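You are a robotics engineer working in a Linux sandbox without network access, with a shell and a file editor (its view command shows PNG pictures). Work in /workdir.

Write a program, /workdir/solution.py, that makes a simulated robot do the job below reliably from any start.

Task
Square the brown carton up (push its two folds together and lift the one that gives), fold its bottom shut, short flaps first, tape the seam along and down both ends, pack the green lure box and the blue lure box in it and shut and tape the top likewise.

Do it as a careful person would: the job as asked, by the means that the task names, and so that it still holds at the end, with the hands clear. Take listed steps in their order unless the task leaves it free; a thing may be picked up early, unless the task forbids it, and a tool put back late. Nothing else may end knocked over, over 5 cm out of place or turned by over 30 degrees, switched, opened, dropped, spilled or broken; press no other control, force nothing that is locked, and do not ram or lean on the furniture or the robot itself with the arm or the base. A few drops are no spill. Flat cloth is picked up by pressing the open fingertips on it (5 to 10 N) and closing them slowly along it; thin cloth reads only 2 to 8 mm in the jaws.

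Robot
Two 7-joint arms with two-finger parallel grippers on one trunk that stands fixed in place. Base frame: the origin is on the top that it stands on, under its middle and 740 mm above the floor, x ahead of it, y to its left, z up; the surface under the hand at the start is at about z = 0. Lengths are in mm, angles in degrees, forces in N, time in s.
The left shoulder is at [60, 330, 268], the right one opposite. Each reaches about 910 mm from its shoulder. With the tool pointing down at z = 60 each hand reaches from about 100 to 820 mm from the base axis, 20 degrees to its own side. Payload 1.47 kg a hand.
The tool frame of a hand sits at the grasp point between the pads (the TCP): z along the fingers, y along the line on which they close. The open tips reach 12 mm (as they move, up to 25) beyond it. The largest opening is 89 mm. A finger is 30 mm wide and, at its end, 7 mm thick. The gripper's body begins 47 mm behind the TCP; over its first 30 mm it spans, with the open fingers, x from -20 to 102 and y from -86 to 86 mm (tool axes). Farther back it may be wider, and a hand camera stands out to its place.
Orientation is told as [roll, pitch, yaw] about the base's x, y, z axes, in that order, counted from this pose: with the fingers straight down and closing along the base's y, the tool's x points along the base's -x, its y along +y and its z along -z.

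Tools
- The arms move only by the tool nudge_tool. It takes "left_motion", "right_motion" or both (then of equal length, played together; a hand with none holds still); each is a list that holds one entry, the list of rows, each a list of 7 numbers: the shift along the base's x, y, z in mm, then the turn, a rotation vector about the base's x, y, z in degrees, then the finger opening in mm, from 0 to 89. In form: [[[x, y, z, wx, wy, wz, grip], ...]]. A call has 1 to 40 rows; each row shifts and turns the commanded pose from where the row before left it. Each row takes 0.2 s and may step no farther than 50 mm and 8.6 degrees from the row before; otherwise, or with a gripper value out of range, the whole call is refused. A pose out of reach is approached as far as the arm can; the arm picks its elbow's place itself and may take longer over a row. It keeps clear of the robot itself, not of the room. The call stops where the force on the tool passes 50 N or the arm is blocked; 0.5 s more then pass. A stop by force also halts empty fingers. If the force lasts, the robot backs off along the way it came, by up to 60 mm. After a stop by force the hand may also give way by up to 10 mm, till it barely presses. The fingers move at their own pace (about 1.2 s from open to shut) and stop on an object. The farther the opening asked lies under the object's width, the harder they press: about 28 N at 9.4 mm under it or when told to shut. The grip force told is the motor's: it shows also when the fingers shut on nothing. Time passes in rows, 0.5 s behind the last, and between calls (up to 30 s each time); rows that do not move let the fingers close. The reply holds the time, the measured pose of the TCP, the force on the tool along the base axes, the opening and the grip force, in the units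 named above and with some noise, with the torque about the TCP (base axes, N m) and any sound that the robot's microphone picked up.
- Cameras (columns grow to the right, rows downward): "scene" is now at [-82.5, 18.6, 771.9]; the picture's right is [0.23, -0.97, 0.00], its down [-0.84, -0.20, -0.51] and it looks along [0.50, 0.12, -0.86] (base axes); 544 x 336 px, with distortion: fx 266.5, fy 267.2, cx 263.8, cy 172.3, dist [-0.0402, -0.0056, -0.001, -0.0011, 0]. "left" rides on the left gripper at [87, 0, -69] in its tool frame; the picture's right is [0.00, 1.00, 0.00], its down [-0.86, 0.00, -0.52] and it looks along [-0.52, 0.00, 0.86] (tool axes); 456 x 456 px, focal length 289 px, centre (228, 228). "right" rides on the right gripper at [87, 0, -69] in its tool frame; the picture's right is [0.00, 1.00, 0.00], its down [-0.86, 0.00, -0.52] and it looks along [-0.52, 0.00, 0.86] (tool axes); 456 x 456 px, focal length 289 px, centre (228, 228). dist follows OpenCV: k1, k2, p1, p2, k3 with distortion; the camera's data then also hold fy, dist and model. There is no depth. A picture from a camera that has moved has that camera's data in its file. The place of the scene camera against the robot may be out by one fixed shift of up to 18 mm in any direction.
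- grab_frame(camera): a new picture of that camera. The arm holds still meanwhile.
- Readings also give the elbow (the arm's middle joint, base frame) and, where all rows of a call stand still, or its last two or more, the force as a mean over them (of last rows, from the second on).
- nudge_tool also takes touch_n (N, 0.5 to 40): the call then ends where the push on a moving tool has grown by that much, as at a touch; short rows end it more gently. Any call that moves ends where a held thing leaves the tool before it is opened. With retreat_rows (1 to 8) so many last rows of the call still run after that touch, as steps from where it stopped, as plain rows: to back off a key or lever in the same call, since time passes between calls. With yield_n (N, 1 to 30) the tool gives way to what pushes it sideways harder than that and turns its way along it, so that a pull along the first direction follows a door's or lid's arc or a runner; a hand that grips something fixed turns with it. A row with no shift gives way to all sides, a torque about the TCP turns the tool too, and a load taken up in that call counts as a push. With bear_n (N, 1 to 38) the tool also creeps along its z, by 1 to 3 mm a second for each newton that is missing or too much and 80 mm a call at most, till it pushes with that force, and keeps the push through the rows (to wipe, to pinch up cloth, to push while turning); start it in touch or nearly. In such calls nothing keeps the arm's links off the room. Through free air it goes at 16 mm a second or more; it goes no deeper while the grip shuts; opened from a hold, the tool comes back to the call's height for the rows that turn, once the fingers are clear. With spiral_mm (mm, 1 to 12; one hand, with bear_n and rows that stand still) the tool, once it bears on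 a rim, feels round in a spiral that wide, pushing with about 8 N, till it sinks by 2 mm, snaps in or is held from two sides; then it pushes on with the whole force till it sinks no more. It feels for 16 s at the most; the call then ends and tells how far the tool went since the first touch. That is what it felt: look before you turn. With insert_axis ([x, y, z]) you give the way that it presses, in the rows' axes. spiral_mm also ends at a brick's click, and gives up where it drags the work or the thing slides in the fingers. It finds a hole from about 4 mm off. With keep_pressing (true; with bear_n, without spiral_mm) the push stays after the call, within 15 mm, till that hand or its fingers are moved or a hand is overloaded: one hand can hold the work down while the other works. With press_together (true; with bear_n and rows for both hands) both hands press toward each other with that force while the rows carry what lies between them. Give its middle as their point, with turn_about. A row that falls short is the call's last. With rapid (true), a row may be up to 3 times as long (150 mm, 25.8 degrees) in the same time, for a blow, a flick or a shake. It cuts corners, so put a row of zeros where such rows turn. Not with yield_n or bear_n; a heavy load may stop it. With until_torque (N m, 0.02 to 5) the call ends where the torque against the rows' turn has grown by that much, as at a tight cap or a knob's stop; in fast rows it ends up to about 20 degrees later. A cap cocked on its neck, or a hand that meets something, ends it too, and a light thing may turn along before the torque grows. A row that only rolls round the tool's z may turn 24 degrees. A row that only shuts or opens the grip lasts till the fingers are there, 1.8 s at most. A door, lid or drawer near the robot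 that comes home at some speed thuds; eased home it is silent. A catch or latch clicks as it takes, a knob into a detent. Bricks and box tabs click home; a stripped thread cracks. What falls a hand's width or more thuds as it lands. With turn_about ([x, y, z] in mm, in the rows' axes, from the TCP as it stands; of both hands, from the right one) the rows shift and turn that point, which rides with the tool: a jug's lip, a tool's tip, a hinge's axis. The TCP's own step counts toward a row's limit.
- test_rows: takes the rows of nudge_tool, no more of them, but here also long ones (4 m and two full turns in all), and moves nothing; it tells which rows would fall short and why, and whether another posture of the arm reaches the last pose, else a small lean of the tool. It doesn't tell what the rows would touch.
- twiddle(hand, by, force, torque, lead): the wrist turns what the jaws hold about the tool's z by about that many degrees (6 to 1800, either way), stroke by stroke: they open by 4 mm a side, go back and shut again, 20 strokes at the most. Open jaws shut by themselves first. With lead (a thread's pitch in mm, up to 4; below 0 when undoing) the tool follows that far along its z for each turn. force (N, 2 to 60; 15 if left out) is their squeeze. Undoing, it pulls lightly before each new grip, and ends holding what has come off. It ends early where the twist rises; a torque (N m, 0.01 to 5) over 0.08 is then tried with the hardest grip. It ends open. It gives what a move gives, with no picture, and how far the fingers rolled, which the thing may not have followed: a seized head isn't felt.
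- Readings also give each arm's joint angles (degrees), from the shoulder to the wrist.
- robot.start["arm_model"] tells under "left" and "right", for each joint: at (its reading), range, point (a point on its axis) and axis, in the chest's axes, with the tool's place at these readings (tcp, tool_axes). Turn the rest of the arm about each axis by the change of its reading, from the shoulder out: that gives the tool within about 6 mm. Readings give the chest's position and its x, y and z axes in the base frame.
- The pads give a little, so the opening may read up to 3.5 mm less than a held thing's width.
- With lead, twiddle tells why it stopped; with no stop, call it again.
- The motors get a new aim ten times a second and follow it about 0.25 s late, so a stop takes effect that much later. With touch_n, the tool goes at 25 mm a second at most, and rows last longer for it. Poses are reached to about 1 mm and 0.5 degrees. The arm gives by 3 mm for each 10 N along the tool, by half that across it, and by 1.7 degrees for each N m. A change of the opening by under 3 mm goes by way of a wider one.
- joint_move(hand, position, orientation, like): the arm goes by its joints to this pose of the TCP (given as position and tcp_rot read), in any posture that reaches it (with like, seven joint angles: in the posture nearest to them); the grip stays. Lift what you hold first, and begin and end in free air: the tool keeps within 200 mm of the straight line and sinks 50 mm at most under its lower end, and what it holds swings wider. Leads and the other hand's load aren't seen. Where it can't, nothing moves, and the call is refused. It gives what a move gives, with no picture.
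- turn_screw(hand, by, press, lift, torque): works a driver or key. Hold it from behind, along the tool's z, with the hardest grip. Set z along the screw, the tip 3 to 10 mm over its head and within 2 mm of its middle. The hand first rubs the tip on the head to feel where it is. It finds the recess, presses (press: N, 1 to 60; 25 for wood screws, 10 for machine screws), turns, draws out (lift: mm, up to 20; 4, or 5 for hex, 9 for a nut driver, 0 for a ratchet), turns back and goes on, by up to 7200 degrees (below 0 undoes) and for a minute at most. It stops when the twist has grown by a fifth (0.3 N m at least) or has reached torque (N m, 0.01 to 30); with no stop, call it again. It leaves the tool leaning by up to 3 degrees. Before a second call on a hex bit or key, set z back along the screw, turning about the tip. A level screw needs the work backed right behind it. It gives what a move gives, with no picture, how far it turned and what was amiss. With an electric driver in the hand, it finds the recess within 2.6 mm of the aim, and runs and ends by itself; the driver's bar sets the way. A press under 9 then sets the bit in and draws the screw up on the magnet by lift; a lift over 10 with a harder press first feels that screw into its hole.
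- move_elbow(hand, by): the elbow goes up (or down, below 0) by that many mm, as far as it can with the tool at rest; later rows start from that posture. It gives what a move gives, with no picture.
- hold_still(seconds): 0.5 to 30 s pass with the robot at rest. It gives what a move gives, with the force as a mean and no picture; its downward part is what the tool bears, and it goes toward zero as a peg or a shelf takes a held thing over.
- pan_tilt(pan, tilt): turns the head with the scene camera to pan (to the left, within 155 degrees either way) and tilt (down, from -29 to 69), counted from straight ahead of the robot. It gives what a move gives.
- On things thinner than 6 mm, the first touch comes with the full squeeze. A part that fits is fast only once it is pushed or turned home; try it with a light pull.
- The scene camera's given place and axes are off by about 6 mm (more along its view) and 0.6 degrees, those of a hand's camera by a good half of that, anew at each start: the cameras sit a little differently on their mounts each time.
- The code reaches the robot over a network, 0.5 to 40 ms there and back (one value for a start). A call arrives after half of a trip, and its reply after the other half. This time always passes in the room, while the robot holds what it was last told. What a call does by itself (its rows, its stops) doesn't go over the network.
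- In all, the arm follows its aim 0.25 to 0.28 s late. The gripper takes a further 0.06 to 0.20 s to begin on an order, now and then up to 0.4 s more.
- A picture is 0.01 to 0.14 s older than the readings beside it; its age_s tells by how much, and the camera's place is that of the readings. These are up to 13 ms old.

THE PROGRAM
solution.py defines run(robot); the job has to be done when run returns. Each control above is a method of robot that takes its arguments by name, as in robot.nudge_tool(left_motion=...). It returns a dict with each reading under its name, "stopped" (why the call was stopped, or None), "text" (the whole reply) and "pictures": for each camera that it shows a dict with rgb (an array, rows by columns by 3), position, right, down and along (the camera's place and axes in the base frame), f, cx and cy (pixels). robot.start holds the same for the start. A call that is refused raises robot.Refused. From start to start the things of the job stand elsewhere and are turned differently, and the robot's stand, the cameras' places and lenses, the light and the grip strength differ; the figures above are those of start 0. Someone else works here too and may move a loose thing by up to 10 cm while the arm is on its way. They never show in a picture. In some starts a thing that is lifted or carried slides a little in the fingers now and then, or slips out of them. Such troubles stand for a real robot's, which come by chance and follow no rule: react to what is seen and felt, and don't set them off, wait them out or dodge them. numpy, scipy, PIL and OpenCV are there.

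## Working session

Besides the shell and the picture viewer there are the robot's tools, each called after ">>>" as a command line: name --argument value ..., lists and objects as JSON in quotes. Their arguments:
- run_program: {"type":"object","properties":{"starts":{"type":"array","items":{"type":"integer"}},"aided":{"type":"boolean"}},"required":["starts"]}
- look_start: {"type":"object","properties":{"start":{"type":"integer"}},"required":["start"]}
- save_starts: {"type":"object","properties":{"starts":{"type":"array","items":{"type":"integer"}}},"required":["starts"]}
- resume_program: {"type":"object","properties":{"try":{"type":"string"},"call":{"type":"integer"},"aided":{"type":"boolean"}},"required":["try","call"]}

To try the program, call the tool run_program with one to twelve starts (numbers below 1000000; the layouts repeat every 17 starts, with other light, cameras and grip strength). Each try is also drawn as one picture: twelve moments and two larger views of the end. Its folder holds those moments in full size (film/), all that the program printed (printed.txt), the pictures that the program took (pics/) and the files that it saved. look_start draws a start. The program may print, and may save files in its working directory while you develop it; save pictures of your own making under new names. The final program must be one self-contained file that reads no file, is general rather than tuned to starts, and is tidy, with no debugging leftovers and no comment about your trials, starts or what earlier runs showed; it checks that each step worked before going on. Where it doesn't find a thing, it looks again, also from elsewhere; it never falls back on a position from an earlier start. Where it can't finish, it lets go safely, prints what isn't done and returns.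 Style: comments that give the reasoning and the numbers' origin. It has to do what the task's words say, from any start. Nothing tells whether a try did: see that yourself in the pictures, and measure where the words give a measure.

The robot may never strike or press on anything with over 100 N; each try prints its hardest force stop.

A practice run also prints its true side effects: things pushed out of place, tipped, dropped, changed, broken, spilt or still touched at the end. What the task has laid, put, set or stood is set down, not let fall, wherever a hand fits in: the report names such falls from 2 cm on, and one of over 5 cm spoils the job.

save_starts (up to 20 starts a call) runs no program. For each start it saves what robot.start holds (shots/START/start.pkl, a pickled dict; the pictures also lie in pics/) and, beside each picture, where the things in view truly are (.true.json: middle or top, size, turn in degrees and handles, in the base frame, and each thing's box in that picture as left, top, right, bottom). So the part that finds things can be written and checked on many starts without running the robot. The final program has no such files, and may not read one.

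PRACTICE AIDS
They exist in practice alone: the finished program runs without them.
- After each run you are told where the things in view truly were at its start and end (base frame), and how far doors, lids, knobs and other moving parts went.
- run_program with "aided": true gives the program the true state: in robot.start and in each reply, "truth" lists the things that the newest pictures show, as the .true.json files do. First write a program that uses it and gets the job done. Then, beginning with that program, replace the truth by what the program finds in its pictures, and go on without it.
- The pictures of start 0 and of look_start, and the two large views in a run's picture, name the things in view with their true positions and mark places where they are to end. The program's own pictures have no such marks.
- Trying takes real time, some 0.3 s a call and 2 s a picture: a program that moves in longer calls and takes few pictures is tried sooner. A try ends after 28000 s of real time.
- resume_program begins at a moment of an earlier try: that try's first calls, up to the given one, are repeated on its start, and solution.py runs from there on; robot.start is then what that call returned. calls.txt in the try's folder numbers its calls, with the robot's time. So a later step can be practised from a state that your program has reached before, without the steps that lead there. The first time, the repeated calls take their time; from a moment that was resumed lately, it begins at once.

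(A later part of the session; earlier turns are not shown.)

>>> run_program --starts '[83,84,85,86,87,88,89,90]' --aided true

```text
start 83: the program ran to its end; ended at 525 s after 295 calls; force stops 0; side effects: none; picture: runs/083_start83/film.png
truly, at the start (base frame, mm): green lure box middle [254.0, 130.0, 16.0], turned 178.0 degrees; brown carton inside top [122.0, -149.0, 79.0], turned -98.0 degrees; blue lure box middle [240.0, 268.0, 16.0], turned 136.0 degrees; carton leaflet middle [610.0, -163.0, 133.0], turned -94.0 degrees; brown carton back top flap middle [217.0, -315.0, 11.0], turned to 0.0 degrees (shut 90.0, open 0.0); brown carton front top flap middle [239.0, -167.0, 2.0], turned to 0.0 degrees (shut 90.0, open 0.0); brown carton left top flap middle [240.0, -131.0, 8.0], turned to 0.0 degrees (shut 90.0, open 0.0); yellow wiping cloth middle [581.0, 176.0, 22.0]; red sock middle [437.0, 363.0, 22.0]; brown carton back wall middle [136.0, -303.0, 11.0], turned to 178.0 degrees (shut 90.0, open 0.0); brown carton left wall middle [164.0, -120.0, 8.0], turned to 2.0 degrees (shut 90.0, open 0.0); washing basket middle [622.0, 264.0, 25.0], turned -90.0 degrees
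truly, at the end (base frame, mm): brown carton middle [223.0, -19.0, 119.0], turned -87.0 degrees; green lure box middle [114.0, 117.0, 16.0], turned -120.0 degrees; brown carton inside top [300.0, -15.0, 156.0], turned -87.0 degrees; blue lure box middle [269.0, 315.0, 16.0], turned 180.0 degrees; red tape gun middle [270.0, -528.0, 29.0], turned 9.0 degrees; red sock middle [437.0, 363.0, 22.0]; red sock middle [421.0, -670.0, 24.0]; brown carton left wall middle [295.0, 97.0, 119.0], turned to 90.0 degrees (shut 90.0, open 0.0); brown carton left bottom flap middle [296.0, 58.0, 158.0], turned to 90.0 degrees (shut 90.0, open 0.0); teal t-shirt middle [626.0, -579.0, 39.0]; brown carton right bottom flap middle [303.0, -89.0, 158.0], turned to 90.0 degrees (shut 90.0, open 0.0); shirt basket middle [622.0, -576.0, 35.0], turned -90.0 degrees
truly, parts that move: brown carton back top flap turns from 90 (shut) to 0 (open) degrees: 0 at the start, 0 to 4 on the way, 0.7 at the end; brown carton front top flap turns from 90 (shut) to 0 (open) degrees: 0 at the start, -2.1 to 1.2 on the way, 1.2 at the end; brown carton left top flap turns from 90 (shut) to 0 (open) degrees: 0 at the start, 0 to 0.4 on the way, 0.3 at the end; brown carton back wall turns from 90 (shut) to 0 (open) degrees: 178 at the start, 48.8 to 178 on the way, 90 at the end; brown carton left wall turns from 90 (shut) to 0 (open) degrees: 2 at the start, 2 to 131.1 on the way, 90 at the end; brown carton left bottom flap turns from 90 (shut) to 0 (open) degrees: 0 at the start, -6.1 to 146.2 on the way, 90 at the end; brown carton front bottom flap turns from 90 (shut) to 0 (open) degrees: 0 at the start, 0 to 90.3 on the way, 90.3 at the end; brown carton back bottom flap turns from 90 (shut) to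 0 (open) degrees: 0 at the start, 0 to 90.3 on the way, 90.3 at the end
The carton is packed and taped.

start 84: the program ran to its end; ended at 1024 s after 583 calls; force stops 0; side effects: none; picture: runs/083_start84/film.png
truly, at the start (base frame, mm): green lure box middle [129.0, 113.0, 16.0], turned -36.0 degrees; brown carton inside top [117.0, -91.0, 79.0], turned -107.0 degrees; blue lure box middle [299.0, 316.0, 16.0], turned -98.0 degrees; red sock middle [437.0, 363.0, 22.0]; carton leaflet middle [556.0, -166.0, 133.0], turned -92.0 degrees; blue wiping cloth middle [623.0, 319.0, 21.0]; yellow wiping cloth middle [581.0, 176.0, 22.0]; washing basket middle [622.0, 264.0, 25.0], turned -90.0 degrees; brown carton left top flap middle [237.0, -92.0, 8.0], turned to 0.0 degrees (shut 90.0, open 0.0); brown carton front top flap middle [230.0, -126.0, 2.0], turned to 0.0 degrees (shut 90.0, open 0.0); brown carton left wall middle [163.0, -69.0, 8.0], turned to 2.0 degrees (shut 90.0, open 0.0); brown carton back top flap middle [186.0, -269.0, 11.0], turned to 0.0 degrees (shut 90.0, open 0.0); brown carton left bottom flap middle [89.0, -46.0, 8.0], turned to 0.0 degrees (shut 90.0, open 0.0)
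truly, at the end (base frame, mm): brown carton middle [222.0, -20.0, 119.0], turned -92.0 degrees; green lure box middle [101.0, 134.0, 16.0], turned -150.0 degrees; brown carton inside top [299.0, -23.0, 156.0], turned -92.0 degrees; blue lure box middle [270.0, 318.0, 16.0], turned -150.0 degrees; red tape gun middle [272.0, -508.0, 29.0], turned 9.0 degrees; red sock middle [437.0, 363.0, 22.0]; red sock middle [421.0, -670.0, 24.0]; brown carton left wall middle [303.0, 90.0, 119.0], turned to 90.1 degrees (shut 90.0, open 0.0); brown carton right wall middle [296.0, -134.0, 119.0], turned to 90.1 degrees (shut 90.0, open 0.0); brown carton right bottom flap middle [297.0, -96.0, 158.0], turned to 89.7 degrees (shut 90.0, open 0.0); teal t-shirt middle [626.0, -579.0, 39.0]; brown carton left bottom flap middle [301.0, 51.0, 158.0], turned to 89.7 degrees (shut 90.0, open 0.0); shirt basket middle [622.0, -576.0, 35.0], turned -90.0 degrees
truly, parts that move: brown carton left top flap turns from 90 (shut) to 0 (open) degrees: 0 at the start, 0 to 0.4 on the way, 0.3 at the end; brown carton front top flap turns from 90 (shut) to 0 (open) degrees: 0 at the start, -1.7 to 0.8 on the way, -0.2 at the end; brown carton left wall turns from 90 (shut) to 0 (open) degrees: 2 at the start, 2 to 131.7 on the way, 90.1 at the end; brown carton back top flap turns from 90 (shut) to 0 (open) degrees: 0 at the start, 0 to 3 on the way, 1.3 at the end; brown carton left bottom flap turns from 90 (shut) to 0 (open) degrees: 0 at the start, -6 to 145.6 on the way, 89.7 at the end; brown carton right top flap turns from 90 (shut) to 0 (open) degrees: -0 at the start, -0.1 to 1.5 on the way, 1.5 at the end; brown carton front bottom flap turns from 90 (shut) to 0 (open) degrees: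 0 at the start, 0 to 90.3 on the way, 89.9 at the end; brown carton back wall turns from 90 (shut) to 0 (open) degrees: 178 at the start, 48.3 to 178 on the way, 89.9 at the end
The carton is packed and taped.

start 85: the program ran to its end; ended at 1111 s after 629 calls; force stops 0; side effects: none; picture: runs/083_start85/film.png
truly, at the start (base frame, mm): green lure box middle [296.0, 145.0, 16.0], turned 12.0 degrees; brown carton inside top [203.0, -73.0, 79.0], turned -3.0 degrees; blue lure box middle [223.0, 287.0, 16.0], turned 149.0 degrees; carton leaflet middle [585.0, -163.0, 133.0], turned -86.0 degrees; red sock middle [437.0, 363.0, 22.0]; teal t-shirt middle [626.0, -580.0, 39.0]; shirt basket middle [622.0, -576.0, 35.0], turned -90.0 degrees; brown carton back bottom flap middle [350.0, -125.0, 11.0], turned to 0.0 degrees (shut 90.0, open 0.0); blue wiping cloth middle [624.0, 318.0, 21.0]; washing basket middle [622.0, 264.0, 25.0], turned -90.0 degrees; yellow wiping cloth middle [581.0, 176.0, 22.0]; brown carton back wall middle [354.0, -43.0, 11.0], turned to 178.0 degrees (shut 90.0, open 0.0); red tape gun middle [189.0, -512.0, 29.0], turned 12.0 degrees; brown carton back top flap middle [358.0, 38.0, 11.0], turned to 0.0 degrees (shut 90.0, open 0.0)
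truly, at the end (base frame, mm): brown carton middle [199.0, 14.0, 119.0], turned -96.0 degrees; green lure box middle [171.0, 194.0, 16.0], turned 0.0 degrees; brown carton inside top [275.0, 7.0, 156.0], turned -96.0 degrees; blue lure box middle [264.0, 315.0, 16.0], turned -180.0 degrees; red tape gun middle [271.0, -498.0, 29.0], turned -2.0 degrees; red sock middle [437.0, 363.0, 22.0]; red sock middle [420.0, -670.0, 24.0]; brown carton left wall middle [286.0, 117.0, 119.0], turned to 89.6 degrees (shut 90.0, open 0.0); brown carton left bottom flap middle [282.0, 79.0, 158.0], turned to 89.9 degrees (shut 90.0, open 0.0); teal t-shirt middle [626.0, -580.0, 39.0]; shirt basket middle [622.0, -576.0, 35.0], turned -90.0 degrees; brown carton right wall middle [265.0, -105.0, 119.0], turned to 89.6 degrees (shut 90.0, open 0.0)
truly, parts that move: brown carton back bottom flap turns from 90 (shut) to 0 (open) degrees: 0 at the start, 0 to 90.3 on the way, 90 at the end; brown carton back wall turns from 90 (shut) to 0 (open) degrees: 178 at the start, 49.1 to 178 on the way, 90.4 at the end; brown carton back top flap turns from 90 (shut) to 0 (open) degrees: 0 at the start, 0 to 2.8 on the way, 0.9 at the end; brown carton left bottom flap turns from 90 (shut) to 0 (open) degrees: 0 at the start, -6 to 146 on the way, 89.9 at the end; brown carton front bottom flap turns from 90 (shut) to 0 (open) degrees: 0 at the start, 0 to 90.3 on the way, 90.2 at the end; brown carton left wall turns from 90 (shut) to 0 (open) degrees: 2 at the start, 2 to 130.9 on the way, 89.6 at the end; brown carton right bottom flap turns from 90 (shut) to 0 (open) degrees: -0 at the start, -1 to 145.6 on the way, 89.9 at the end; brown carton left top flap turns from 90 (shut) to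 0 (open) degrees: 0 at the start, 0 to 0.4 on the way, 0.3 at the end
The carton is packed and taped.

start 86: the program ran to its end; ended at 939 s after 521 calls; force stops 0; side effects: none; picture: runs/083_start86/film.png
truly, at the start (base frame, mm): green lure box middle [79.0, 181.0, 16.0], turned 120.0 degrees; brown carton inside top [190.0, -74.0, 79.0], turned -63.0 degrees; blue lure box middle [270.0, 210.0, 16.0], turned -160.0 degrees; carton leaflet middle [570.0, -143.0, 133.0], turned -90.0 degrees; teal t-shirt middle [626.0, -580.0, 39.0]; shirt basket middle [622.0, -576.0, 35.0], turned -90.0 degrees; red sock middle [437.0, 363.0, 22.0]; yellow wiping cloth middle [581.0, 176.0, 22.0]; blue wiping cloth middle [624.0, 318.0, 21.0]; brown carton back top flap middle [364.0, -153.0, 11.0], turned to 0.0 degrees (shut 90.0, open 0.0); washing basket middle [622.0, 264.0, 25.0], turned -90.0 degrees; brown carton left top flap middle [276.0, 10.0, 8.0], turned to 0.0 degrees (shut 90.0, open 0.0); brown carton back wall middle [292.0, -190.0, 11.0], turned to 178.0 degrees (shut 90.0, open 0.0); brown carton front top flap middle [295.0, -19.0, 2.0], turned to 0.0 degrees (shut 90.0, open 0.0)
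truly, at the end (base frame, mm): brown carton middle [218.0, 10.0, 119.0], turned -87.0 degrees; green lure box middle [79.0, 181.0, 16.0], turned 120.0 degrees; brown carton inside top [295.0, 14.0, 156.0], turned -87.0 degrees; blue lure box middle [260.0, 311.0, 16.0], turned -150.0 degrees; red tape gun middle [270.0, -490.0, 29.0], turned -14.0 degrees; red sock middle [437.0, 363.0, 22.0]; red sock middle [420.0, -670.0, 24.0]; brown carton left wall middle [290.0, 125.0, 119.0], turned to 89.9 degrees (shut 90.0, open 0.0); brown carton left bottom flap middle [291.0, 87.0, 158.0], turned to 89.7 degrees (shut 90.0, open 0.0); teal t-shirt middle [626.0, -580.0, 39.0]; shirt basket middle [622.0, -576.0, 35.0], turned -90.0 degrees; brown carton right wall middle [301.0, -98.0, 119.0], turned to 89.9 degrees (shut 90.0, open 0.0)
truly, parts that move: brown carton back top flap turns from 90 (shut) to 0 (open) degrees: 0 at the start, -0.7 to 2.9 on the way, 1.1 at the end; brown carton left top flap turns from 90 (shut) to 0 (open) degrees: 0 at the start, 0 to 0.4 on the way, 0.3 at the end; brown carton back wall turns from 90 (shut) to 0 (open) degrees: 178 at the start, 48.2 to 178 on the way, 90.1 at the end; brown carton front top flap turns from 90 (shut) to 0 (open) degrees: 0 at the start, -0.9 to 1.9 on the way, 0.3 at the end; brown carton back bottom flap turns from 90 (shut) to 0 (open) degrees: 0 at the start, -1.2 to 90.3 on the way, 89.8 at the end; brown carton right bottom flap turns from 90 (shut) to 0 (open) degrees: -0 at the start, -1.2 to 147.7 on the way, 89.7 at the end; brown carton right wall turns from 90 (shut) to 0 (open) degrees: 2 at the start, 2 to 131.8 on the way, 89.9 at the end; brown carton right top flap turns from 90 (shut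) to 0 (open) degrees: -0 at the start, -0 to 1.4 on the way, 1.2 at the end
The carton is packed and taped.

start 87: the program ran to its end; ended at 1075 s after 578 calls; force stops 0; side effects: none; picture: runs/083_start87/film.png
truly, at the start (base frame, mm): green lure box middle [273.0, 93.0, 16.0], turned -157.0 degrees; brown carton inside top [87.0, -77.0, 79.0], turned -90.0 degrees; blue lure box middle [276.0, 251.0, 16.0], turned -31.0 degrees; carton leaflet middle [620.0, -151.0, 133.0], turned -90.0 degrees; red sock middle [437.0, 363.0, 22.0]; brown carton back top flap middle [206.0, -227.0, 11.0], turned to 0.0 degrees (shut 90.0, open 0.0); brown carton front top flap middle [206.0, -77.0, 2.0], turned to 0.0 degrees (shut 90.0, open 0.0); brown carton left top flap middle [202.0, -42.0, 8.0], turned to 0.0 degrees (shut 90.0, open 0.0); yellow wiping cloth middle [581.0, 176.0, 22.0]; blue wiping cloth middle [624.0, 318.0, 21.0]; washing basket middle [622.0, 264.0, 25.0], turned -90.0 degrees; brown carton back wall middle [124.0, -227.0, 11.0], turned to 178.0 degrees (shut 90.0, open 0.0); brown carton left wall middle [124.0, -42.0, 8.0], turned to 2.0 degrees (shut 90.0, open 0.0)
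truly, at the end (base frame, mm): brown carton middle [224.0, 4.0, 119.0], turned -81.0 degrees; green lure box middle [162.0, 167.0, 16.0], turned -150.0 degrees; brown carton inside top [300.0, 16.0, 156.0], turned -81.0 degrees; blue lure box middle [261.0, 316.0, 16.0], turned 0.0 degrees; red tape gun middle [291.0, -407.0, 27.0], turned -27.0 degrees; red sock middle [437.0, 363.0, 22.0]; red sock middle [420.0, -670.0, 24.0]; brown carton left wall middle [282.0, 127.0, 119.0], turned to 89.8 degrees (shut 90.0, open 0.0); brown carton left bottom flap middle [288.0, 89.0, 158.0], turned to 89.7 degrees (shut 90.0, open 0.0); teal t-shirt middle [626.0, -586.0, 39.0]; shirt basket middle [622.0, -583.0, 35.0], turned -89.0 degrees; brown carton right wall middle [318.0, -94.0, 119.0], turned to 89.8 degrees (shut 90.0, open 0.0)
truly, parts that move: brown carton back top flap turns from 90 (shut) to 0 (open) degrees: 0 at the start, 0 to 3.2 on the way, 0.6 at the end; brown carton front top flap turns from 90 (shut) to 0 (open) degrees: 0 at the start, -1.6 to 1.2 on the way, -0.9 at the end; brown carton left top flap turns from 90 (shut) to 0 (open) degrees: 0 at the start, 0 to 0.4 on the way, 0.3 at the end; brown carton back wall turns from 90 (shut) to 0 (open) degrees: 178 at the start, 48.5 to 178 on the way, 90.2 at the end; brown carton left wall turns from 90 (shut) to 0 (open) degrees: 2 at the start, 2 to 131.5 on the way, 89.8 at the end; brown carton right top flap turns from 90 (shut) to 0 (open) degrees: -0 at the start, -0 to 1.5 on the way, 1.2 at the end; brown carton left bottom flap turns from 90 (shut) to 0 (open) degrees: 0 at the start, -5.9 to 149 on the way, 89.7 at the end; brown carton front bottom flap turns from 90 (shut) to 0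 (open) degrees: 0 at the start, 0 to 90.3 on the way, 89.8 at the end
The carton is packed and taped.

start 88: the program ran to its end; ended at 915 s after 517 calls; force stops 0; side effects: none; picture: runs/083_start88/film.png
truly, at the start (base frame, mm): green lure box middle [201.0, 44.0, 16.0], turned -157.0 degrees; brown carton inside top [87.0, -140.0, 79.0], turned -102.0 degrees; blue lure box middle [188.0, 212.0, 16.0], turned 109.0 degrees; yellow wiping cloth middle [581.0, 126.0, 22.0]; carton leaflet middle [550.0, -220.0, 133.0], turned -93.0 degrees; red sock middle [437.0, 313.0, 22.0]; washing basket middle [622.0, 214.0, 25.0], turned -90.0 degrees; blue wiping cloth middle [623.0, 269.0, 21.0]; red tape gun middle [239.0, -555.0, 29.0], turned 17.0 degrees; teal t-shirt middle [626.0, -629.0, 39.0]; shirt basket middle [622.0, -626.0, 35.0], turned -90.0 degrees; brown carton back top flap middle [172.0, -312.0, 11.0], turned to 0.0 degrees (shut 90.0, open 0.0); brown carton left top flap middle [206.0, -130.0, 8.0], turned to 0.0 degrees (shut 90.0, open 0.0)
truly, at the end (base frame, mm): brown carton middle [224.0, -35.0, 119.0], turned -90.0 degrees; green lure box middle [72.0, 120.0, 16.0], turned -180.0 degrees; brown carton inside top [301.0, -35.0, 156.0], turned -90.0 degrees; blue lure box middle [235.0, 242.0, 16.0], turned 90.0 degrees; red tape gun middle [275.0, -508.0, 29.0], turned 13.0 degrees; red sock middle [437.0, 313.0, 22.0]; brown carton right wall middle [302.0, -147.0, 119.0], turned to 89.7 degrees (shut 90.0, open 0.0); red sock middle [421.0, -720.0, 24.0]; brown carton right bottom flap middle [302.0, -109.0, 158.0], turned to 89.8 degrees (shut 90.0, open 0.0); brown carton left wall middle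 [301.0, 77.0, 119.0], turned to 89.7 degrees (shut 90.0, open 0.0); carton leaflet middle [575.0, -217.0, 133.0], turned -90.0 degrees; brown carton left bottom flap middle [301.0, 39.0, 158.0], turned to 89.8 degrees (shut 90.0, open 0.0); teal t-shirt middle [627.0, -630.0, 39.0]
truly, parts that move: brown carton back top flap turns from 90 (shut) to 0 (open) degrees: 0 at the start, 0 to 3.1 on the way, 0.9 at the end; brown carton left top flap turns from 90 (shut) to 0 (open) degrees: 0 at the start, 0 to 0.4 on the way, 0.4 at the end; brown carton front top flap turns from 90 (shut) to 0 (open) degrees: 0 at the start, -1.7 to 1.4 on the way, 0.7 at the end; brown carton left wall turns from 90 (shut) to 0 (open) degrees: 2 at the start, 2 to 130.3 on the way, 89.7 at the end; brown carton left bottom flap turns from 90 (shut) to 0 (open) degrees: 0 at the start, -5.7 to 145.2 on the way, 89.8 at the end; brown carton front bottom flap turns from 90 (shut) to 0 (open) degrees: 0 at the start, 0 to 90.3 on the way, 90.1 at the end; brown carton back wall turns from 90 (shut) to 0 (open) degrees: 178 at the start, 49.7 to 178 on the way, 90.3 at the end; brown carton back bottom flap turns from 90 (shut) to 0 (open) degrees: 0 at the start, -0.2 to 90.3 on the way, 90.1 at the end
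Could not set it square: the flaps are not in the fingers.
Could not set it square: the flaps are not in the fingers.
The carton is packed and taped.

start 89: the program ran to its end; ended at 945 s after 527 calls; force stops 0; side effects: none; picture: runs/083_start89/film.png
truly, at the start (base frame, mm): green lure box middle [215.0, 125.0, 16.0], turned -12.0 degrees; brown carton inside top [177.0, -76.0, 79.0], turned -80.0 degrees; blue lure box middle [106.0, 224.0, 16.0], turned 7.0 degrees; carton leaflet middle [551.0, -158.0, 133.0], turned -83.0 degrees; red sock middle [437.0, 363.0, 22.0]; yellow wiping cloth middle [581.0, 176.0, 22.0]; brown carton back top flap middle [319.0, -203.0, 11.0], turned to 0.0 degrees (shut 90.0, open 0.0); brown carton front top flap middle [294.0, -56.0, 2.0], turned to 0.0 degrees (shut 90.0, open 0.0); washing basket middle [622.0, 264.0, 25.0], turned -90.0 degrees; brown carton left top flap middle [284.0, -22.0, 8.0], turned to 0.0 degrees (shut 90.0, open 0.0); blue wiping cloth middle [623.0, 319.0, 21.0]; brown carton back wall middle [239.0, -217.0, 11.0], turned to 178.0 degrees (shut 90.0, open 0.0); brown carton left wall middle [208.0, -35.0, 8.0], turned to 2.0 degrees (shut 90.0, open 0.0); brown carton back bottom flap middle [159.0, -231.0, 11.0], turned to 0.0 degrees (shut 90.0, open 0.0); brown carton front bottom flap middle [133.0, -83.0, 2.0], turned to 0.0 degrees (shut 90.0, open 0.0); brown carton left bottom flap middle [131.0, -48.0, 8.0], turned to 0.0 degrees (shut 90.0, open 0.0)
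truly, at the end (base frame, mm): brown carton middle [209.0, -15.0, 119.0], turned -94.0 degrees; green lure box middle [77.0, 121.0, 16.0], turned 0.0 degrees; brown carton inside top [286.0, -21.0, 156.0], turned -94.0 degrees; blue lure box middle [106.0, 224.0, 16.0], turned 7.0 degrees; red tape gun middle [270.0, -488.0, 29.0], turned -19.0 degrees; red sock middle [437.0, 363.0, 22.0]; red sock middle [421.0, -670.0, 24.0]; brown carton left wall middle [295.0, 91.0, 119.0], turned to 90.1 degrees (shut 90.0, open 0.0); brown carton right wall middle [277.0, -133.0, 119.0], turned to 90.1 degrees (shut 90.0, open 0.0); brown carton left bottom flap middle [292.0, 52.0, 158.0], turned to 89.7 degrees (shut 90.0, open 0.0); teal t-shirt middle [626.0, -579.0, 39.0]; brown carton right bottom flap middle [280.0, -94.0, 158.0], turned to 89.7 degrees (shut 90.0, open 0.0); shirt basket middle [622.0, -576.0, 35.0], turned -90.0 degrees
truly, parts that move: brown carton back top flap turns from 90 (shut) to 0 (open) degrees: 0 at the start, 0 to 4 on the way, 1.2 at the end; brown carton front top flap turns from 90 (shut) to 0 (open) degrees: 0 at the start, -2.2 to 1 on the way, 0.4 at the end; brown carton left top flap turns from 90 (shut) to 0 (open) degrees: 0 at the start, 0 to 0.4 on the way, 0.3 at the end; brown carton back wall turns from 90 (shut) to 0 (open) degrees: 178 at the start, 48.7 to 178 on the way, 89.9 at the end; brown carton left wall turns from 90 (shut) to 0 (open) degrees: 2 at the start, 2 to 131.3 on the way, 90.1 at the end; brown carton back bottom flap turns from 90 (shut) to 0 (open) degrees: 0 at the start, 0 to 90.3 on the way, 89.9 at the end; brown carton front bottom flap turns from 90 (shut) to 0 (open) degrees: 0 at the start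, 0 to 90.3 on the way, 89.9 at the end; brown carton left bottom flap turns from 90 (shut) to 0 (open) degrees: 0 at the start, -6 to 145.4 on the way, 89.7 at the end
The carton is packed and taped.

start 90: the program ran to its end; ended at 860 s after 479 calls; force stops 0; side effects: none; picture: runs/083_start90/film.png
truly, at the start (base frame, mm): green lure box middle [280.0, 98.0, 16.0], turned 86.0 degrees; brown carton inside top [87.0, -77.0, 79.0], turned -90.0 degrees; blue lure box middle [240.0, 286.0, 16.0], turned -128.0 degrees; carton leaflet middle [620.0, -151.0, 133.0], turned -90.0 degrees; red sock middle [437.0, 363.0, 22.0]; yellow wiping cloth middle [581.0, 176.0, 22.0]; brown carton front top flap middle [206.0, -77.0, 2.0], turned to 0.0 degrees (shut 90.0, open 0.0); brown carton left top flap middle [202.0, -42.0, 8.0], turned to 0.0 degrees (shut 90.0, open 0.0); brown carton back top flap middle [206.0, -227.0, 11.0], turned to 0.0 degrees (shut 90.0, open 0.0); washing basket middle [622.0, 264.0, 25.0], turned -90.0 degrees; blue wiping cloth middle [624.0, 318.0, 21.0]; brown carton left wall middle [124.0, -42.0, 8.0], turned to 2.0 degrees (shut 90.0, open 0.0); brown carton back wall middle [124.0, -227.0, 11.0], turned to 178.0 degrees (shut 90.0, open 0.0)
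truly, at the end (base frame, mm): brown carton middle [218.0, -27.0, 119.0], turned -88.0 degrees; green lure box middle [102.0, 136.0, 16.0], turned 30.0 degrees; brown carton inside top [294.0, -25.0, 156.0], turned -88.0 degrees; blue lure box middle [240.0, 286.0, 16.0], turned -128.0 degrees; red sock middle [437.0, 363.0, 22.0]; red sock middle [420.0, -670.0, 24.0]; brown carton right wall middle [298.0, -137.0, 119.0], turned to 89.9 degrees (shut 90.0, open 0.0); brown carton left wall middle [291.0, 87.0, 119.0], turned to 89.9 degrees (shut 90.0, open 0.0); brown carton right bottom flap middle [297.0, -99.0, 158.0], turned to 89.8 degrees (shut 90.0, open 0.0); teal t-shirt middle [626.0, -580.0, 39.0]; brown carton left bottom flap middle [292.0, 49.0, 158.0], turned to 89.8 degrees (shut 90.0, open 0.0); red tape gun middle [363.0, -175.0, 29.0], turned -170.0 degrees; shirt basket middle [622.0, -576.0, 35.0], turned -90.0 degrees
truly, parts that move: brown carton front top flap turns from 90 (shut) to 0 (open) degrees: 0 at the start, -1.3 to 1.5 on the way, 1 at the end; brown carton left top flap turns from 90 (shut) to 0 (open) degrees: 0 at the start, 0 to 0.4 on the way, 0.3 at the end; brown carton back top flap turns from 90 (shut) to 0 (open) degrees: 0 at the start, 0 to 3.5 on the way, 0.8 at the end; brown carton left wall turns from 90 (shut) to 0 (open) degrees: 2 at the start, 2 to 130.5 on the way, 89.9 at the end; brown carton back wall turns from 90 (shut) to 0 (open) degrees: 178 at the start, 49.5 to 178 on the way, 90.1 at the end; brown carton right top flap turns from 90 (shut) to 0 (open) degrees: -0 at the start, -0 to 1.5 on the way, 1.5 at the end; brown carton left bottom flap turns from 90 (shut) to 0 (open) degrees: 0 at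 the start, -5.9 to 147.2 on the way, 89.8 at the end; brown carton front bottom flap turns from 90 (shut) to 0 (open) degrees: 0 at the start, 0 to 90.3 on the way, 90.1 at the end
The carton is packed and taped.
```

```bash
cd /workdir; for s in 83 84 85 86 87 88 89 90; do echo "--- $s"; awk '/===== 6/{f=1} f' runs/083_start$s/log.txt | grep -E "DROP|LOST|FETCHED|TROUBLE|> (drag|slide_gun|flip_gun|tip_gun|lay_gun)" | cut -c1-170; done
```

```text
--- 83
   > slide_gun None
DROP 0 ([263.0, -276.0, 29.0], -123.0, 0)
   > slide_gun None
   > slide_gun None
FETCHED 0 ([272.0, -494.0, 29.0], -8.0, 0) 44.3
   > slide_gun None
TROUBLE take stopped in row 11 (right hand): the held thing left the tool; the commanded pose is now the measured one
   > slide_gun None
CYCLE TROUBLE stopped in row 9 (right hand): the held thing left the tool; the commanded pose is now the measured one
--- 84
DROP 0 ([375.0, -229.0, 49.0], -113.0, 90)
   > tip_gun None
   > tip_gun None
   > slide_gun None
FETCHED 0 ([271.0, -485.0, 29.0], -20.0, 0) 164.8
   > slide_gun None
DROP 1 ([294.0, -443.0, 87.0], -102.0, 90)
   > tip_gun None
   > drag None
   > tip_gun None
   > drag None
   > slide_gun None
FETCHED 1 ([273.0, -481.0, 29.0], -31.0, 0) 174.9
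   > slide_gun None
DROP 2 ([196.0, -257.0, 29.0], -72.0, 0)
   > slide_gun None
FETCHED 2 ([271.0, -487.0, 29.0], -22.0, 0) 25.8
   > slide_gun None
DROP 3 ([242.0, -294.0, 29.0], -87.0, 0)
   > slide_gun None
   > slide_gun None
FETCHED 3 ([272.0, -508.0, 29.0], 9.0, 0) 40.5
--- 85
DROP 0 ([397.0, -141.0, 29.0], -125.0, 0)
   > slide_gun None
FETCHED 0 ([273.0, -481.0, 29.0], -31.0, 0) 67.6
   > slide_gun None
DROP 1 ([311.0, -254.0, 82.0], -90.0, 90)
   > tip_gun None
TROUBLE the gun is not to be seen as it should be
   > drag None
   > tip_gun None
   > tip_gun None
   > drag None
   > tip_gun None
   > drag None
TROUBLE the tape gun does not come to lie as it should
   > drag None
   > slide_gun None
FETCHED 1 ([271.0, -486.0, 29.0], -22.0, 0) 382.4
   > slide_gun None
DROP 2 ([261.0, -290.0, 29.0], -119.0, 0)
   > slide_gun None
   > slide_gun None
FETCHED 2 ([270.0, -496.0, 29.0], -10.0, 0) 41.3
   > slide_gun None
DROP 3 ([306.0, -198.0, 29.0], -142.0, 0)
   > slide_gun None
   > slide_gun None
FETCHED 3 ([271.0, -498.0, 29.0], -2.0, 0) 45.6
--- 86
DROP 0 ([419.0, -234.0, 27.0], -93.0, 176)
   > drag None
   > lay_gun None
   > flip_gun None
FETCHED 0 ([279.0, -509.0, 29.0], 13.0, 0) 115.0
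DROP 1 ([307.0, -315.0, 29.0], -102.0, 0)
   > slide_gun None
   > slide_gun None
FETCHED 1 ([269.0, -497.0, 29.0], -5.0, 0) 40.9
   > slide_gun None
DROP 2 ([399.0, -219.0, 49.0], -99.0, 90)
   > tip_gun None
   > tip_gun None
   > slide_gun None
   > slide_gun None
FETCHED 2 ([270.0, -501.0, 29.0], -1.0, 0) 178.4
   > slide_gun None
DROP 3 ([248.0, -255.0, 29.0], -112.0, 0)
   > slide_gun None
   > slide_gun None
FETCHED 3 ([270.0, -490.0, 29.0], -14.0, 0) 43.8
--- 87
DROP 0 ([309.0, -174.0, 29.0], -150.0, 0)
   > slide_gun None
FETCHED 0 ([271.0, -502.0, 29.0], 1.0, 0) 64.2
   > slide_gun None
DROP 1 ([346.0, -160.0, 29.0], -148.0, 0)
   > slide_gun None
FETCHED 1 ([272.0, -504.0, 29.0], 3.0, 0) 68.1
DROP 2 ([329.0, -156.0, 29.0], -166.0, 0)
   > slide_gun None
FETCHED 2 ([272.0, -496.0, 29.0], -5.0, 0) 78.3
   > slide_gun None
DROP 3 ([478.0, -254.0, 27.0], -84.0, 176)
   > drag None
TROUBLE the fingers landed on something by the tape gun
TROUBLE the fingers landed on something by the tape gun
TROUBLE the fingers landed on something by the tape gun
TROUBLE the fingers landed on something by the tape gun
LOST 3 ([291.0, -407.0, 27.0], -27.0, 176)
--- 88
   > slide_gun None
DROP 0 ([276.0, -278.0, 29.0], -124.0, 0)
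   > slide_gun None
   > slide_gun None
FETCHED 0 ([272.0, -504.0, 29.0], 5.0, 0) 42.7
   > slide_gun None
DROP 1 ([372.0, -256.0, 29.0], -122.0, 0)
   > slide_gun None
FETCHED 1 ([273.0, -491.0, 29.0], -13.0, 0) 25.2
   > slide_gun None
DROP 2 ([336.0, -207.0, 29.0], -100.0, 0)
   > slide_gun None
FETCHED 2 ([273.0, -488.0, 29.0], -16.0, 0) 62.4
   > slide_gun None
DROP 3 ([434.0, -284.0, 27.0], -95.0, 176)
   > drag None
   > lay_gun None
   > flip_gun None
FETCHED 3 ([275.0, -508.0, 29.0], 13.0, 0) 115.7
--- 89
DROP 0 ([378.0, -194.0, 29.0], -111.0, 0)
   > slide_gun None
   > slide_gun None
FETCHED 0 ([267.0, -497.0, 29.0], -4.0, 0) 89.6
   > slide_gun None
DROP 1 ([371.0, -172.0, 49.0], -112.0, 90)
   > tip_gun None
   > slide_gun None
FETCHED 1 ([274.0, -481.0, 29.0], -32.0, 0) 118.2
   > slide_gun None
DROP 2 ([405.0, -230.0, 49.0], -98.0, 90)
   > tip_gun None
   > slide_gun None
   > slide_gun None
FETCHED 2 ([268.0, -501.0, 29.0], 1.0, 0) 93.9
   > slide_gun None
DROP 3 ([395.0, -237.0, 49.0], -105.0, 90)
   > tip_gun None
   > slide_gun None
FETCHED 3 ([270.0, -488.0, 29.0], -19.0, 0) 77.4
--- 90
DROP 0 None
   > slide_gun None
FETCHED 0 ([270.0, -483.0, 29.0], -10.0, 0) 68.9
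   > slide_gun None
DROP 1 ([292.0, -262.0, 29.0], -134.0, 0)
   > slide_gun None
   > slide_gun None
FETCHED 1 ([275.0, -508.0, 29.0], 12.0, 0) 44.4
DROP 2 ([353.0, -315.0, 29.0], -113.0, 0)
   > slide_gun None
FETCHED 2 ([274.0, -505.0, 29.0], 11.0, 0) 24.1
DROP 3 ([363.0, -175.0, 29.0], -170.0, 0)
TROUBLE the tape gun is not where it was
TROUBLE the tape gun is not where it was
TROUBLE the tape gun is not where it was
TROUBLE the tape gun is not where it was
LOST 3 ([363.0, -175.0, 29.0], -170.0, 0)
```

```bash
cd /workdir; awk '/===== 3/{f=1} /===== 5/{f=0} f' runs/083_start88/log.txt | cut -c1-230 | head -90
```

```text
===== 3 stand it bottom up call 99
#100 195s pic scene blue@[235,242,16]y90t0 brown@[316,-14,2]y-91t0 bw:128.6 green@[72,120,16]y-180t0 redt@[239,-555,29]y17t0
   > find_standing (0.80 [261.7 -68. ] y79.9 skew24.6 (0, 0, 0))
   > find_lying (0.91 [321.1  94.9   0. ] y88.5 53.35)
#101 195s pic scene blue@[235,242,16]y90t0 brown@[316,-14,2]y-91t0 bw:128.6 green@[72,120,16]y-180t0 redt@[239,-555,29]y17t0
   > find_lure green (0.88 [ 67.2 121.5  16. ] y1.0)
#102 195s pic scene blue@[235,242,16]y90t0 brown@[316,-14,2]y-91t0 bw:128.6 green@[72,120,16]y-180t0 redt@[239,-555,29]y17t0
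   > find_lure blue (0.85 [236.4 244.6  16. ] y91.0)
#103 195s pic scene blue@[235,242,16]y90t0 brown@[316,-14,2]y-91t0 bw:128.6 green@[72,120,16]y-180t0 redt@[239,-555,29]y17t0
   > find_lying (0.91 [321.2  95.    0. ] y88.5 53.30)
#104 201s nudge L [302 445 330] F[-0.9  0.2  0.7] w64.8   
#105 204s joint L [170  61 169] F[ 0.  -1.4 -0.9] w64.8 q[ 85  -7   0 137 -22  81  88]   
#106 205s nudge L [173  40  95] F[-0.3 -0.3 -0.7] w64.8   
#107 206s nudge L [205  41  83] F[-0.3  0.3 -0.7] w64.8   
#108 208s nudge L [204  42  85] F[0.7 1.7 6.5] w4.6 g23   
#109 213s nudge L [272  83 262] F[-0.2  0.1 -0.1] w3.7 g23   
#110 214s nudge L [272  85 242] F[ 0.   0.3 -1.5] w3.7 g22 {'touch_n': 2} STOP row 7 (left hand): the force on the tool changed by as much as w 
#111 216s nudge L [274  84 242] F[ 0.6 -0.1 -0.2] w50.1   
#112 217s nudge L [293  83 342] F[-0.5  0.6  0.9] w50.1   
#113 220s joint L [302 445 330] F[0.5 0.2 0.1] w50.1 q[ 32 -56 -34 133 -27  96   7]   
#114 220s pic scene blue@[235,242,16]y90t0 brown@[217,-22,119]y-65t90 green@[72,120,16]y-180t0 redt@[239,-555,29]y17t0
   > find_standing (0.79 [293.4 -33.3] y116.8 skew35.9 (0, 0, 0))
   > find_lying (0.69 [326.7 104.4   0. ] y93.1 83.52)
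===== 4 set it square call 114
#115 220s pic scene blue@[235,242,16]y90t0 brown@[217,-22,119]y-65t90 green@[72,120,16]y-180t0 redt@[239,-555,29]y17t0
   > find_standing (0.79 [293.2 -33.4] y116.7 skew36.0 (0, 0, 0))
#116 227s joint L [262 -34 396] F[0.3 0.1 0.2] w50.1 q[ 32 -26  34 117 -14  71  68]   
#117 227s pic left blue@[235,242,16]y90t0 brown@[217,-22,119]y-65t90 bw:115.0 green@[72,120,16]y-180t0 redt@[239,-555,29]y17t0
   > find_standing (0.78 [298.3 -19.5] y115.6 skew30.6 (0, 0, 0))
#118 230s joint L [302 446 330] F[-0.1  0.1  0.1] w50.1 q[ 32 -56 -34 133 -27  96   7]   
#119 232s joint R [ 211 -250  325] F[-0.1 -0.8 -0.7] w0.0 g17 q[ 46 -89   8 159 -14  88  45]   
#120 234s nudge R [ 211 -250  326] F[-0.4  0.5 -0.7] w60.2   
#121 234s pic right blue@[235,242,16]y90t0 brown@[217,-22,119]y-65t90 bw:115.0 green@[72,120,16]y-180t0
   > find_standing (0.84 [344.  -36.3] y13.6 skew-15.2 (0, 0, 0))
#122 237s joint R [ 345 -479  344] F[ 0.2 -0.3 -0.4] w59.8 q[ 15 -37 -30 125 -17  87  -8]   
#123 237s pic scene blue@[235,242,16]y90t0 brown@[217,-22,119]y-65t90 green@[72,120,16]y-180t0 redt@[239,-555,29]y17t0
   > find_lure green (0.90 [ 67.9 117.6  16. ] y-2.0)
#124 237s pic scene blue@[235,242,16]y90t0 brown@[217,-22,119]y-65t90 green@[72,120,16]y-180t0 redt@[239,-555,29]y17t0
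   > find_lure blue (0.85 [234.6 243.6  16. ] y91.0)
#125 238s nudge L [302 446 331] F[-0.3  0.1  0. ] w70.1 R [ 345 -478  345] F[ 0.4 -0.6  0.5] w69.8   
#126 242s joint L [453 -10 305] F[0.5 0.  0.2] w70.1 q[ 156  -25 -100   93  -25   82   -2]   
#127 245s joint R [234 -62 306] F[ 0.1  0.  -0.3] w69.5 q[ 13 -38  32 132  19  82  98]   
#128 246s nudge L [452 -10 261] F[-0.1  0.5  0.3] w70.1 R [234 -64 261] F[0.2 0.  0.7] w70.1   
#129 248s nudge L [453 -10 227] F[ 0.1 -0.1 -0.3] w70.1 R [236 -62 226] F[ 0.5 -0.2  0.5] w69.5 {'touch_n': 5}  
#130 250s nudge L [453 -10 227] F[0.5 0.  0.4] w0.0 g19 R [236 -62 226] F[ 0.1 -0.1  0.6] w3.6 g22   
TROUBLE the flaps are not in the fingers ['self.shear(carton, 0 if abs(carton.skew) < 3.5 else -np.sign', "raise Trouble('the flaps are not in the fingers')"]
#131 250s pic scene blue@[235,242,16]y90t0 brown@[214,-24,119]y-61t90 bw:117.1 green@[72,120,16]y-180t0
#132 251s nudge R [236 -62 226] F[0.3 0.4 0.6] w10.7   
#133 253s nudge L [452 -10 295] F[ 0.1 -0.3 -0.1] w0.0 g19   
#134 254s nudge R [236 -64 296] F[1.5 0.2 0. ] w10.7   
#135 257s joint R [ 344 -479  345] F[-0.6 -0.4 -0.1] w10.7 q[ 14 -37 -30 125 -16  87  -8]   
#136 260s joint L [301 446 331] F[0.4 0.2 0. ] w0.0 g19 q[ 32 -56 -33 133 -27  96   7]   
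===== 4 set it square call 136
#137 260s pic scene blue@[235,242,16]y90t0 brown@[214,-23,119]y-61t90 green@[72,120,16]y-180t0 redt@[239,-555,29]y17t0
   > find_standing (0.75 [289.9 -33.9] y120.4 skew39.3 (0, 0, 0))
#138 264s joint L [262 -35 396] F[-0.3  0.9 -0.1] w0.0 g19 q[ 32 -26  34 118 -14  71  68]   
#139 267s nudge L [262 -35 397] F[ 0.5  0.2 -0.6] w60.0   
#140 267s pic left blue@[235,242,16]y90t0 brown@[214,-23,119]y-61t90 bw:117.1 green@[72,120,16]y-180t0 redt@[239,-555,29]y17t0
   > find_standing (0.75 [296.2 -20.9] y121.0 skew32.9 (0, 0, 0))
#141 270s joint L [301 445 330] F[ 0.2 -0.7  0.1] w60.0 q[ 32 -56 -33 133 -27  96   7]   
#142 272s joint R [ 212 -250  326] F[-0.2 -0.1  1.4] w10.7 q[ 46 -89   7 159 -14  88  45]   
#143 272s pic right blue@[235,242,16]y90t0 brown@[214,-23,119]y-61t90 bw:117.1 green@[72,120,16]y-180t0
   > find_standing (0.83 [335.4 -36.7] y12.8 skew-25.0 (0, 0, 0))
#144 275s joint R [ 345 -477  346] F[0.  0.3 0.7] w10.7 q[ 15 -37 -29 125 -16  87  -7]   
#145 275s pic scene blue@[235,242,16]y90t0 brown@[214,-23,119]y-61t90 green@[72,120,16]y-180t0 redt@[239,-555,29]y17t0
   > find_lure green (0.91 [ 67.6 117.6  16. ] y-2.0)
#146 275s pic scene blue@[235,242,16]y90t0 brown@[214,-23,119]y-61t90 green@[72,120,16]y-180t0 redt@[239,-555,29]y17t0
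   > find_lure blue (0.85 [234.6 245.   16. ] y91.0)
#147 278s nudge L [301 445 331] F[ 0.5  0.4 -0.7] w70.2 R [ 345 -478  345] F[ 0.4 -0.4 -0.7] w70.5   
#148 280s joint L [444 -12 305] F[ 0.3  0.6 -0.2] w70.2 q[-1  9 46 96 -7 77 -5]   
#149 283s joint R [226 -61 305] F[ 0.6  0.8 -0.8] w70.5 q[ 15 -39  31 132  19  82  90]   
#150 284s nudge L [444 -11 261] F[-0.3 -0.3 -0.4] w70.2 R [226 -62 261] F[ 0.8 -0.3  0.2] w70.5   
#151 286s nudge L [445 -12 226] F[-0.4  0.6 -1.2] w70.2 R [226 -63 226] F[-0.5 -0.6  0.6] w70.5 {'touch_n': 5}  
#152 288s nudge L [445 -12 226] F[-0.1  0.3 -0.2] w0.3 g16 R [226 -63 226] F[0.2 0.6 0.7] w3.8 g22   
TROUBLE the flaps are not in the fingers ['self.shear(carton, 0 if abs(carton.skew) < 3.5 else -np.sign', "raise Trouble('the flaps are not in the fingers')"]
#153 288s pic scene blue@[235,242,16]y90t0 brown@[202,-32,119]y-52t90 bw:119.6 green@[72,120,16]y-180t0
#154 289s nudge R [226 -63 226] F[-0.2  0.3 -0.4] w10.9   
#155 290s nudge L [445 -12 295] F[-0.8  0.9 -0.7] w0.3 g16   
#156 292s nudge R [226 -62 296] F[-0.5 -0.3  0. ] w10.9   
#157 294s joint R [ 344 -479  345] F[ 0.2  0.7 -0.1] w10.9 q[ 15 -37 -30 125 -17  87  -8]   
#158 297s joint L [301 446 330] F[-0.1 -0.5  0.6] w0.3 g16 q[ 32 -56 -33 133 -27  96   7]   
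===== 4 set it square call 158
#159 297s pic scene blue@[235,242,16]y90t0 brown@[202,-32,119]y-52t90 green@[72,120,16]y-180t0 redt@[239,-555,29]y17t0
   > find_standing (0.77 [280. -23.] y129.6 skew31.9 (0, 0, 0))
#160 301s joint L [261 -34 395] F[-0.2 -0.5  0. ] w0.3 g16 q[ 32 -26  34 117 -14  71  69]   
#161 304s nudge L [262 -34 396] F[-0.6 -0.1 -0.9] w59.6   
#162 304s pic left blue@[235,242,16]y90t0 brown@[202,-32,119]y-52t90 bw:119.6 green@[72,120,16]y-180t0 redt@[239,-555,29]y17t0
   > find_standing (0.76 [282.6 -19.8] y129.1 skew34.6 (0, 0, 0))
#163 306s joint L [301 446 331] F[-0.1 -0.1 -0.3] w59.6 q[ 33 -56 -34 133 -27  96   7]   
#164 308s joint R [ 211 -250  325] F[-0.4  0.5  0.5] w10.9 q[ 46 -89   8 159 -14  88  45]   
```

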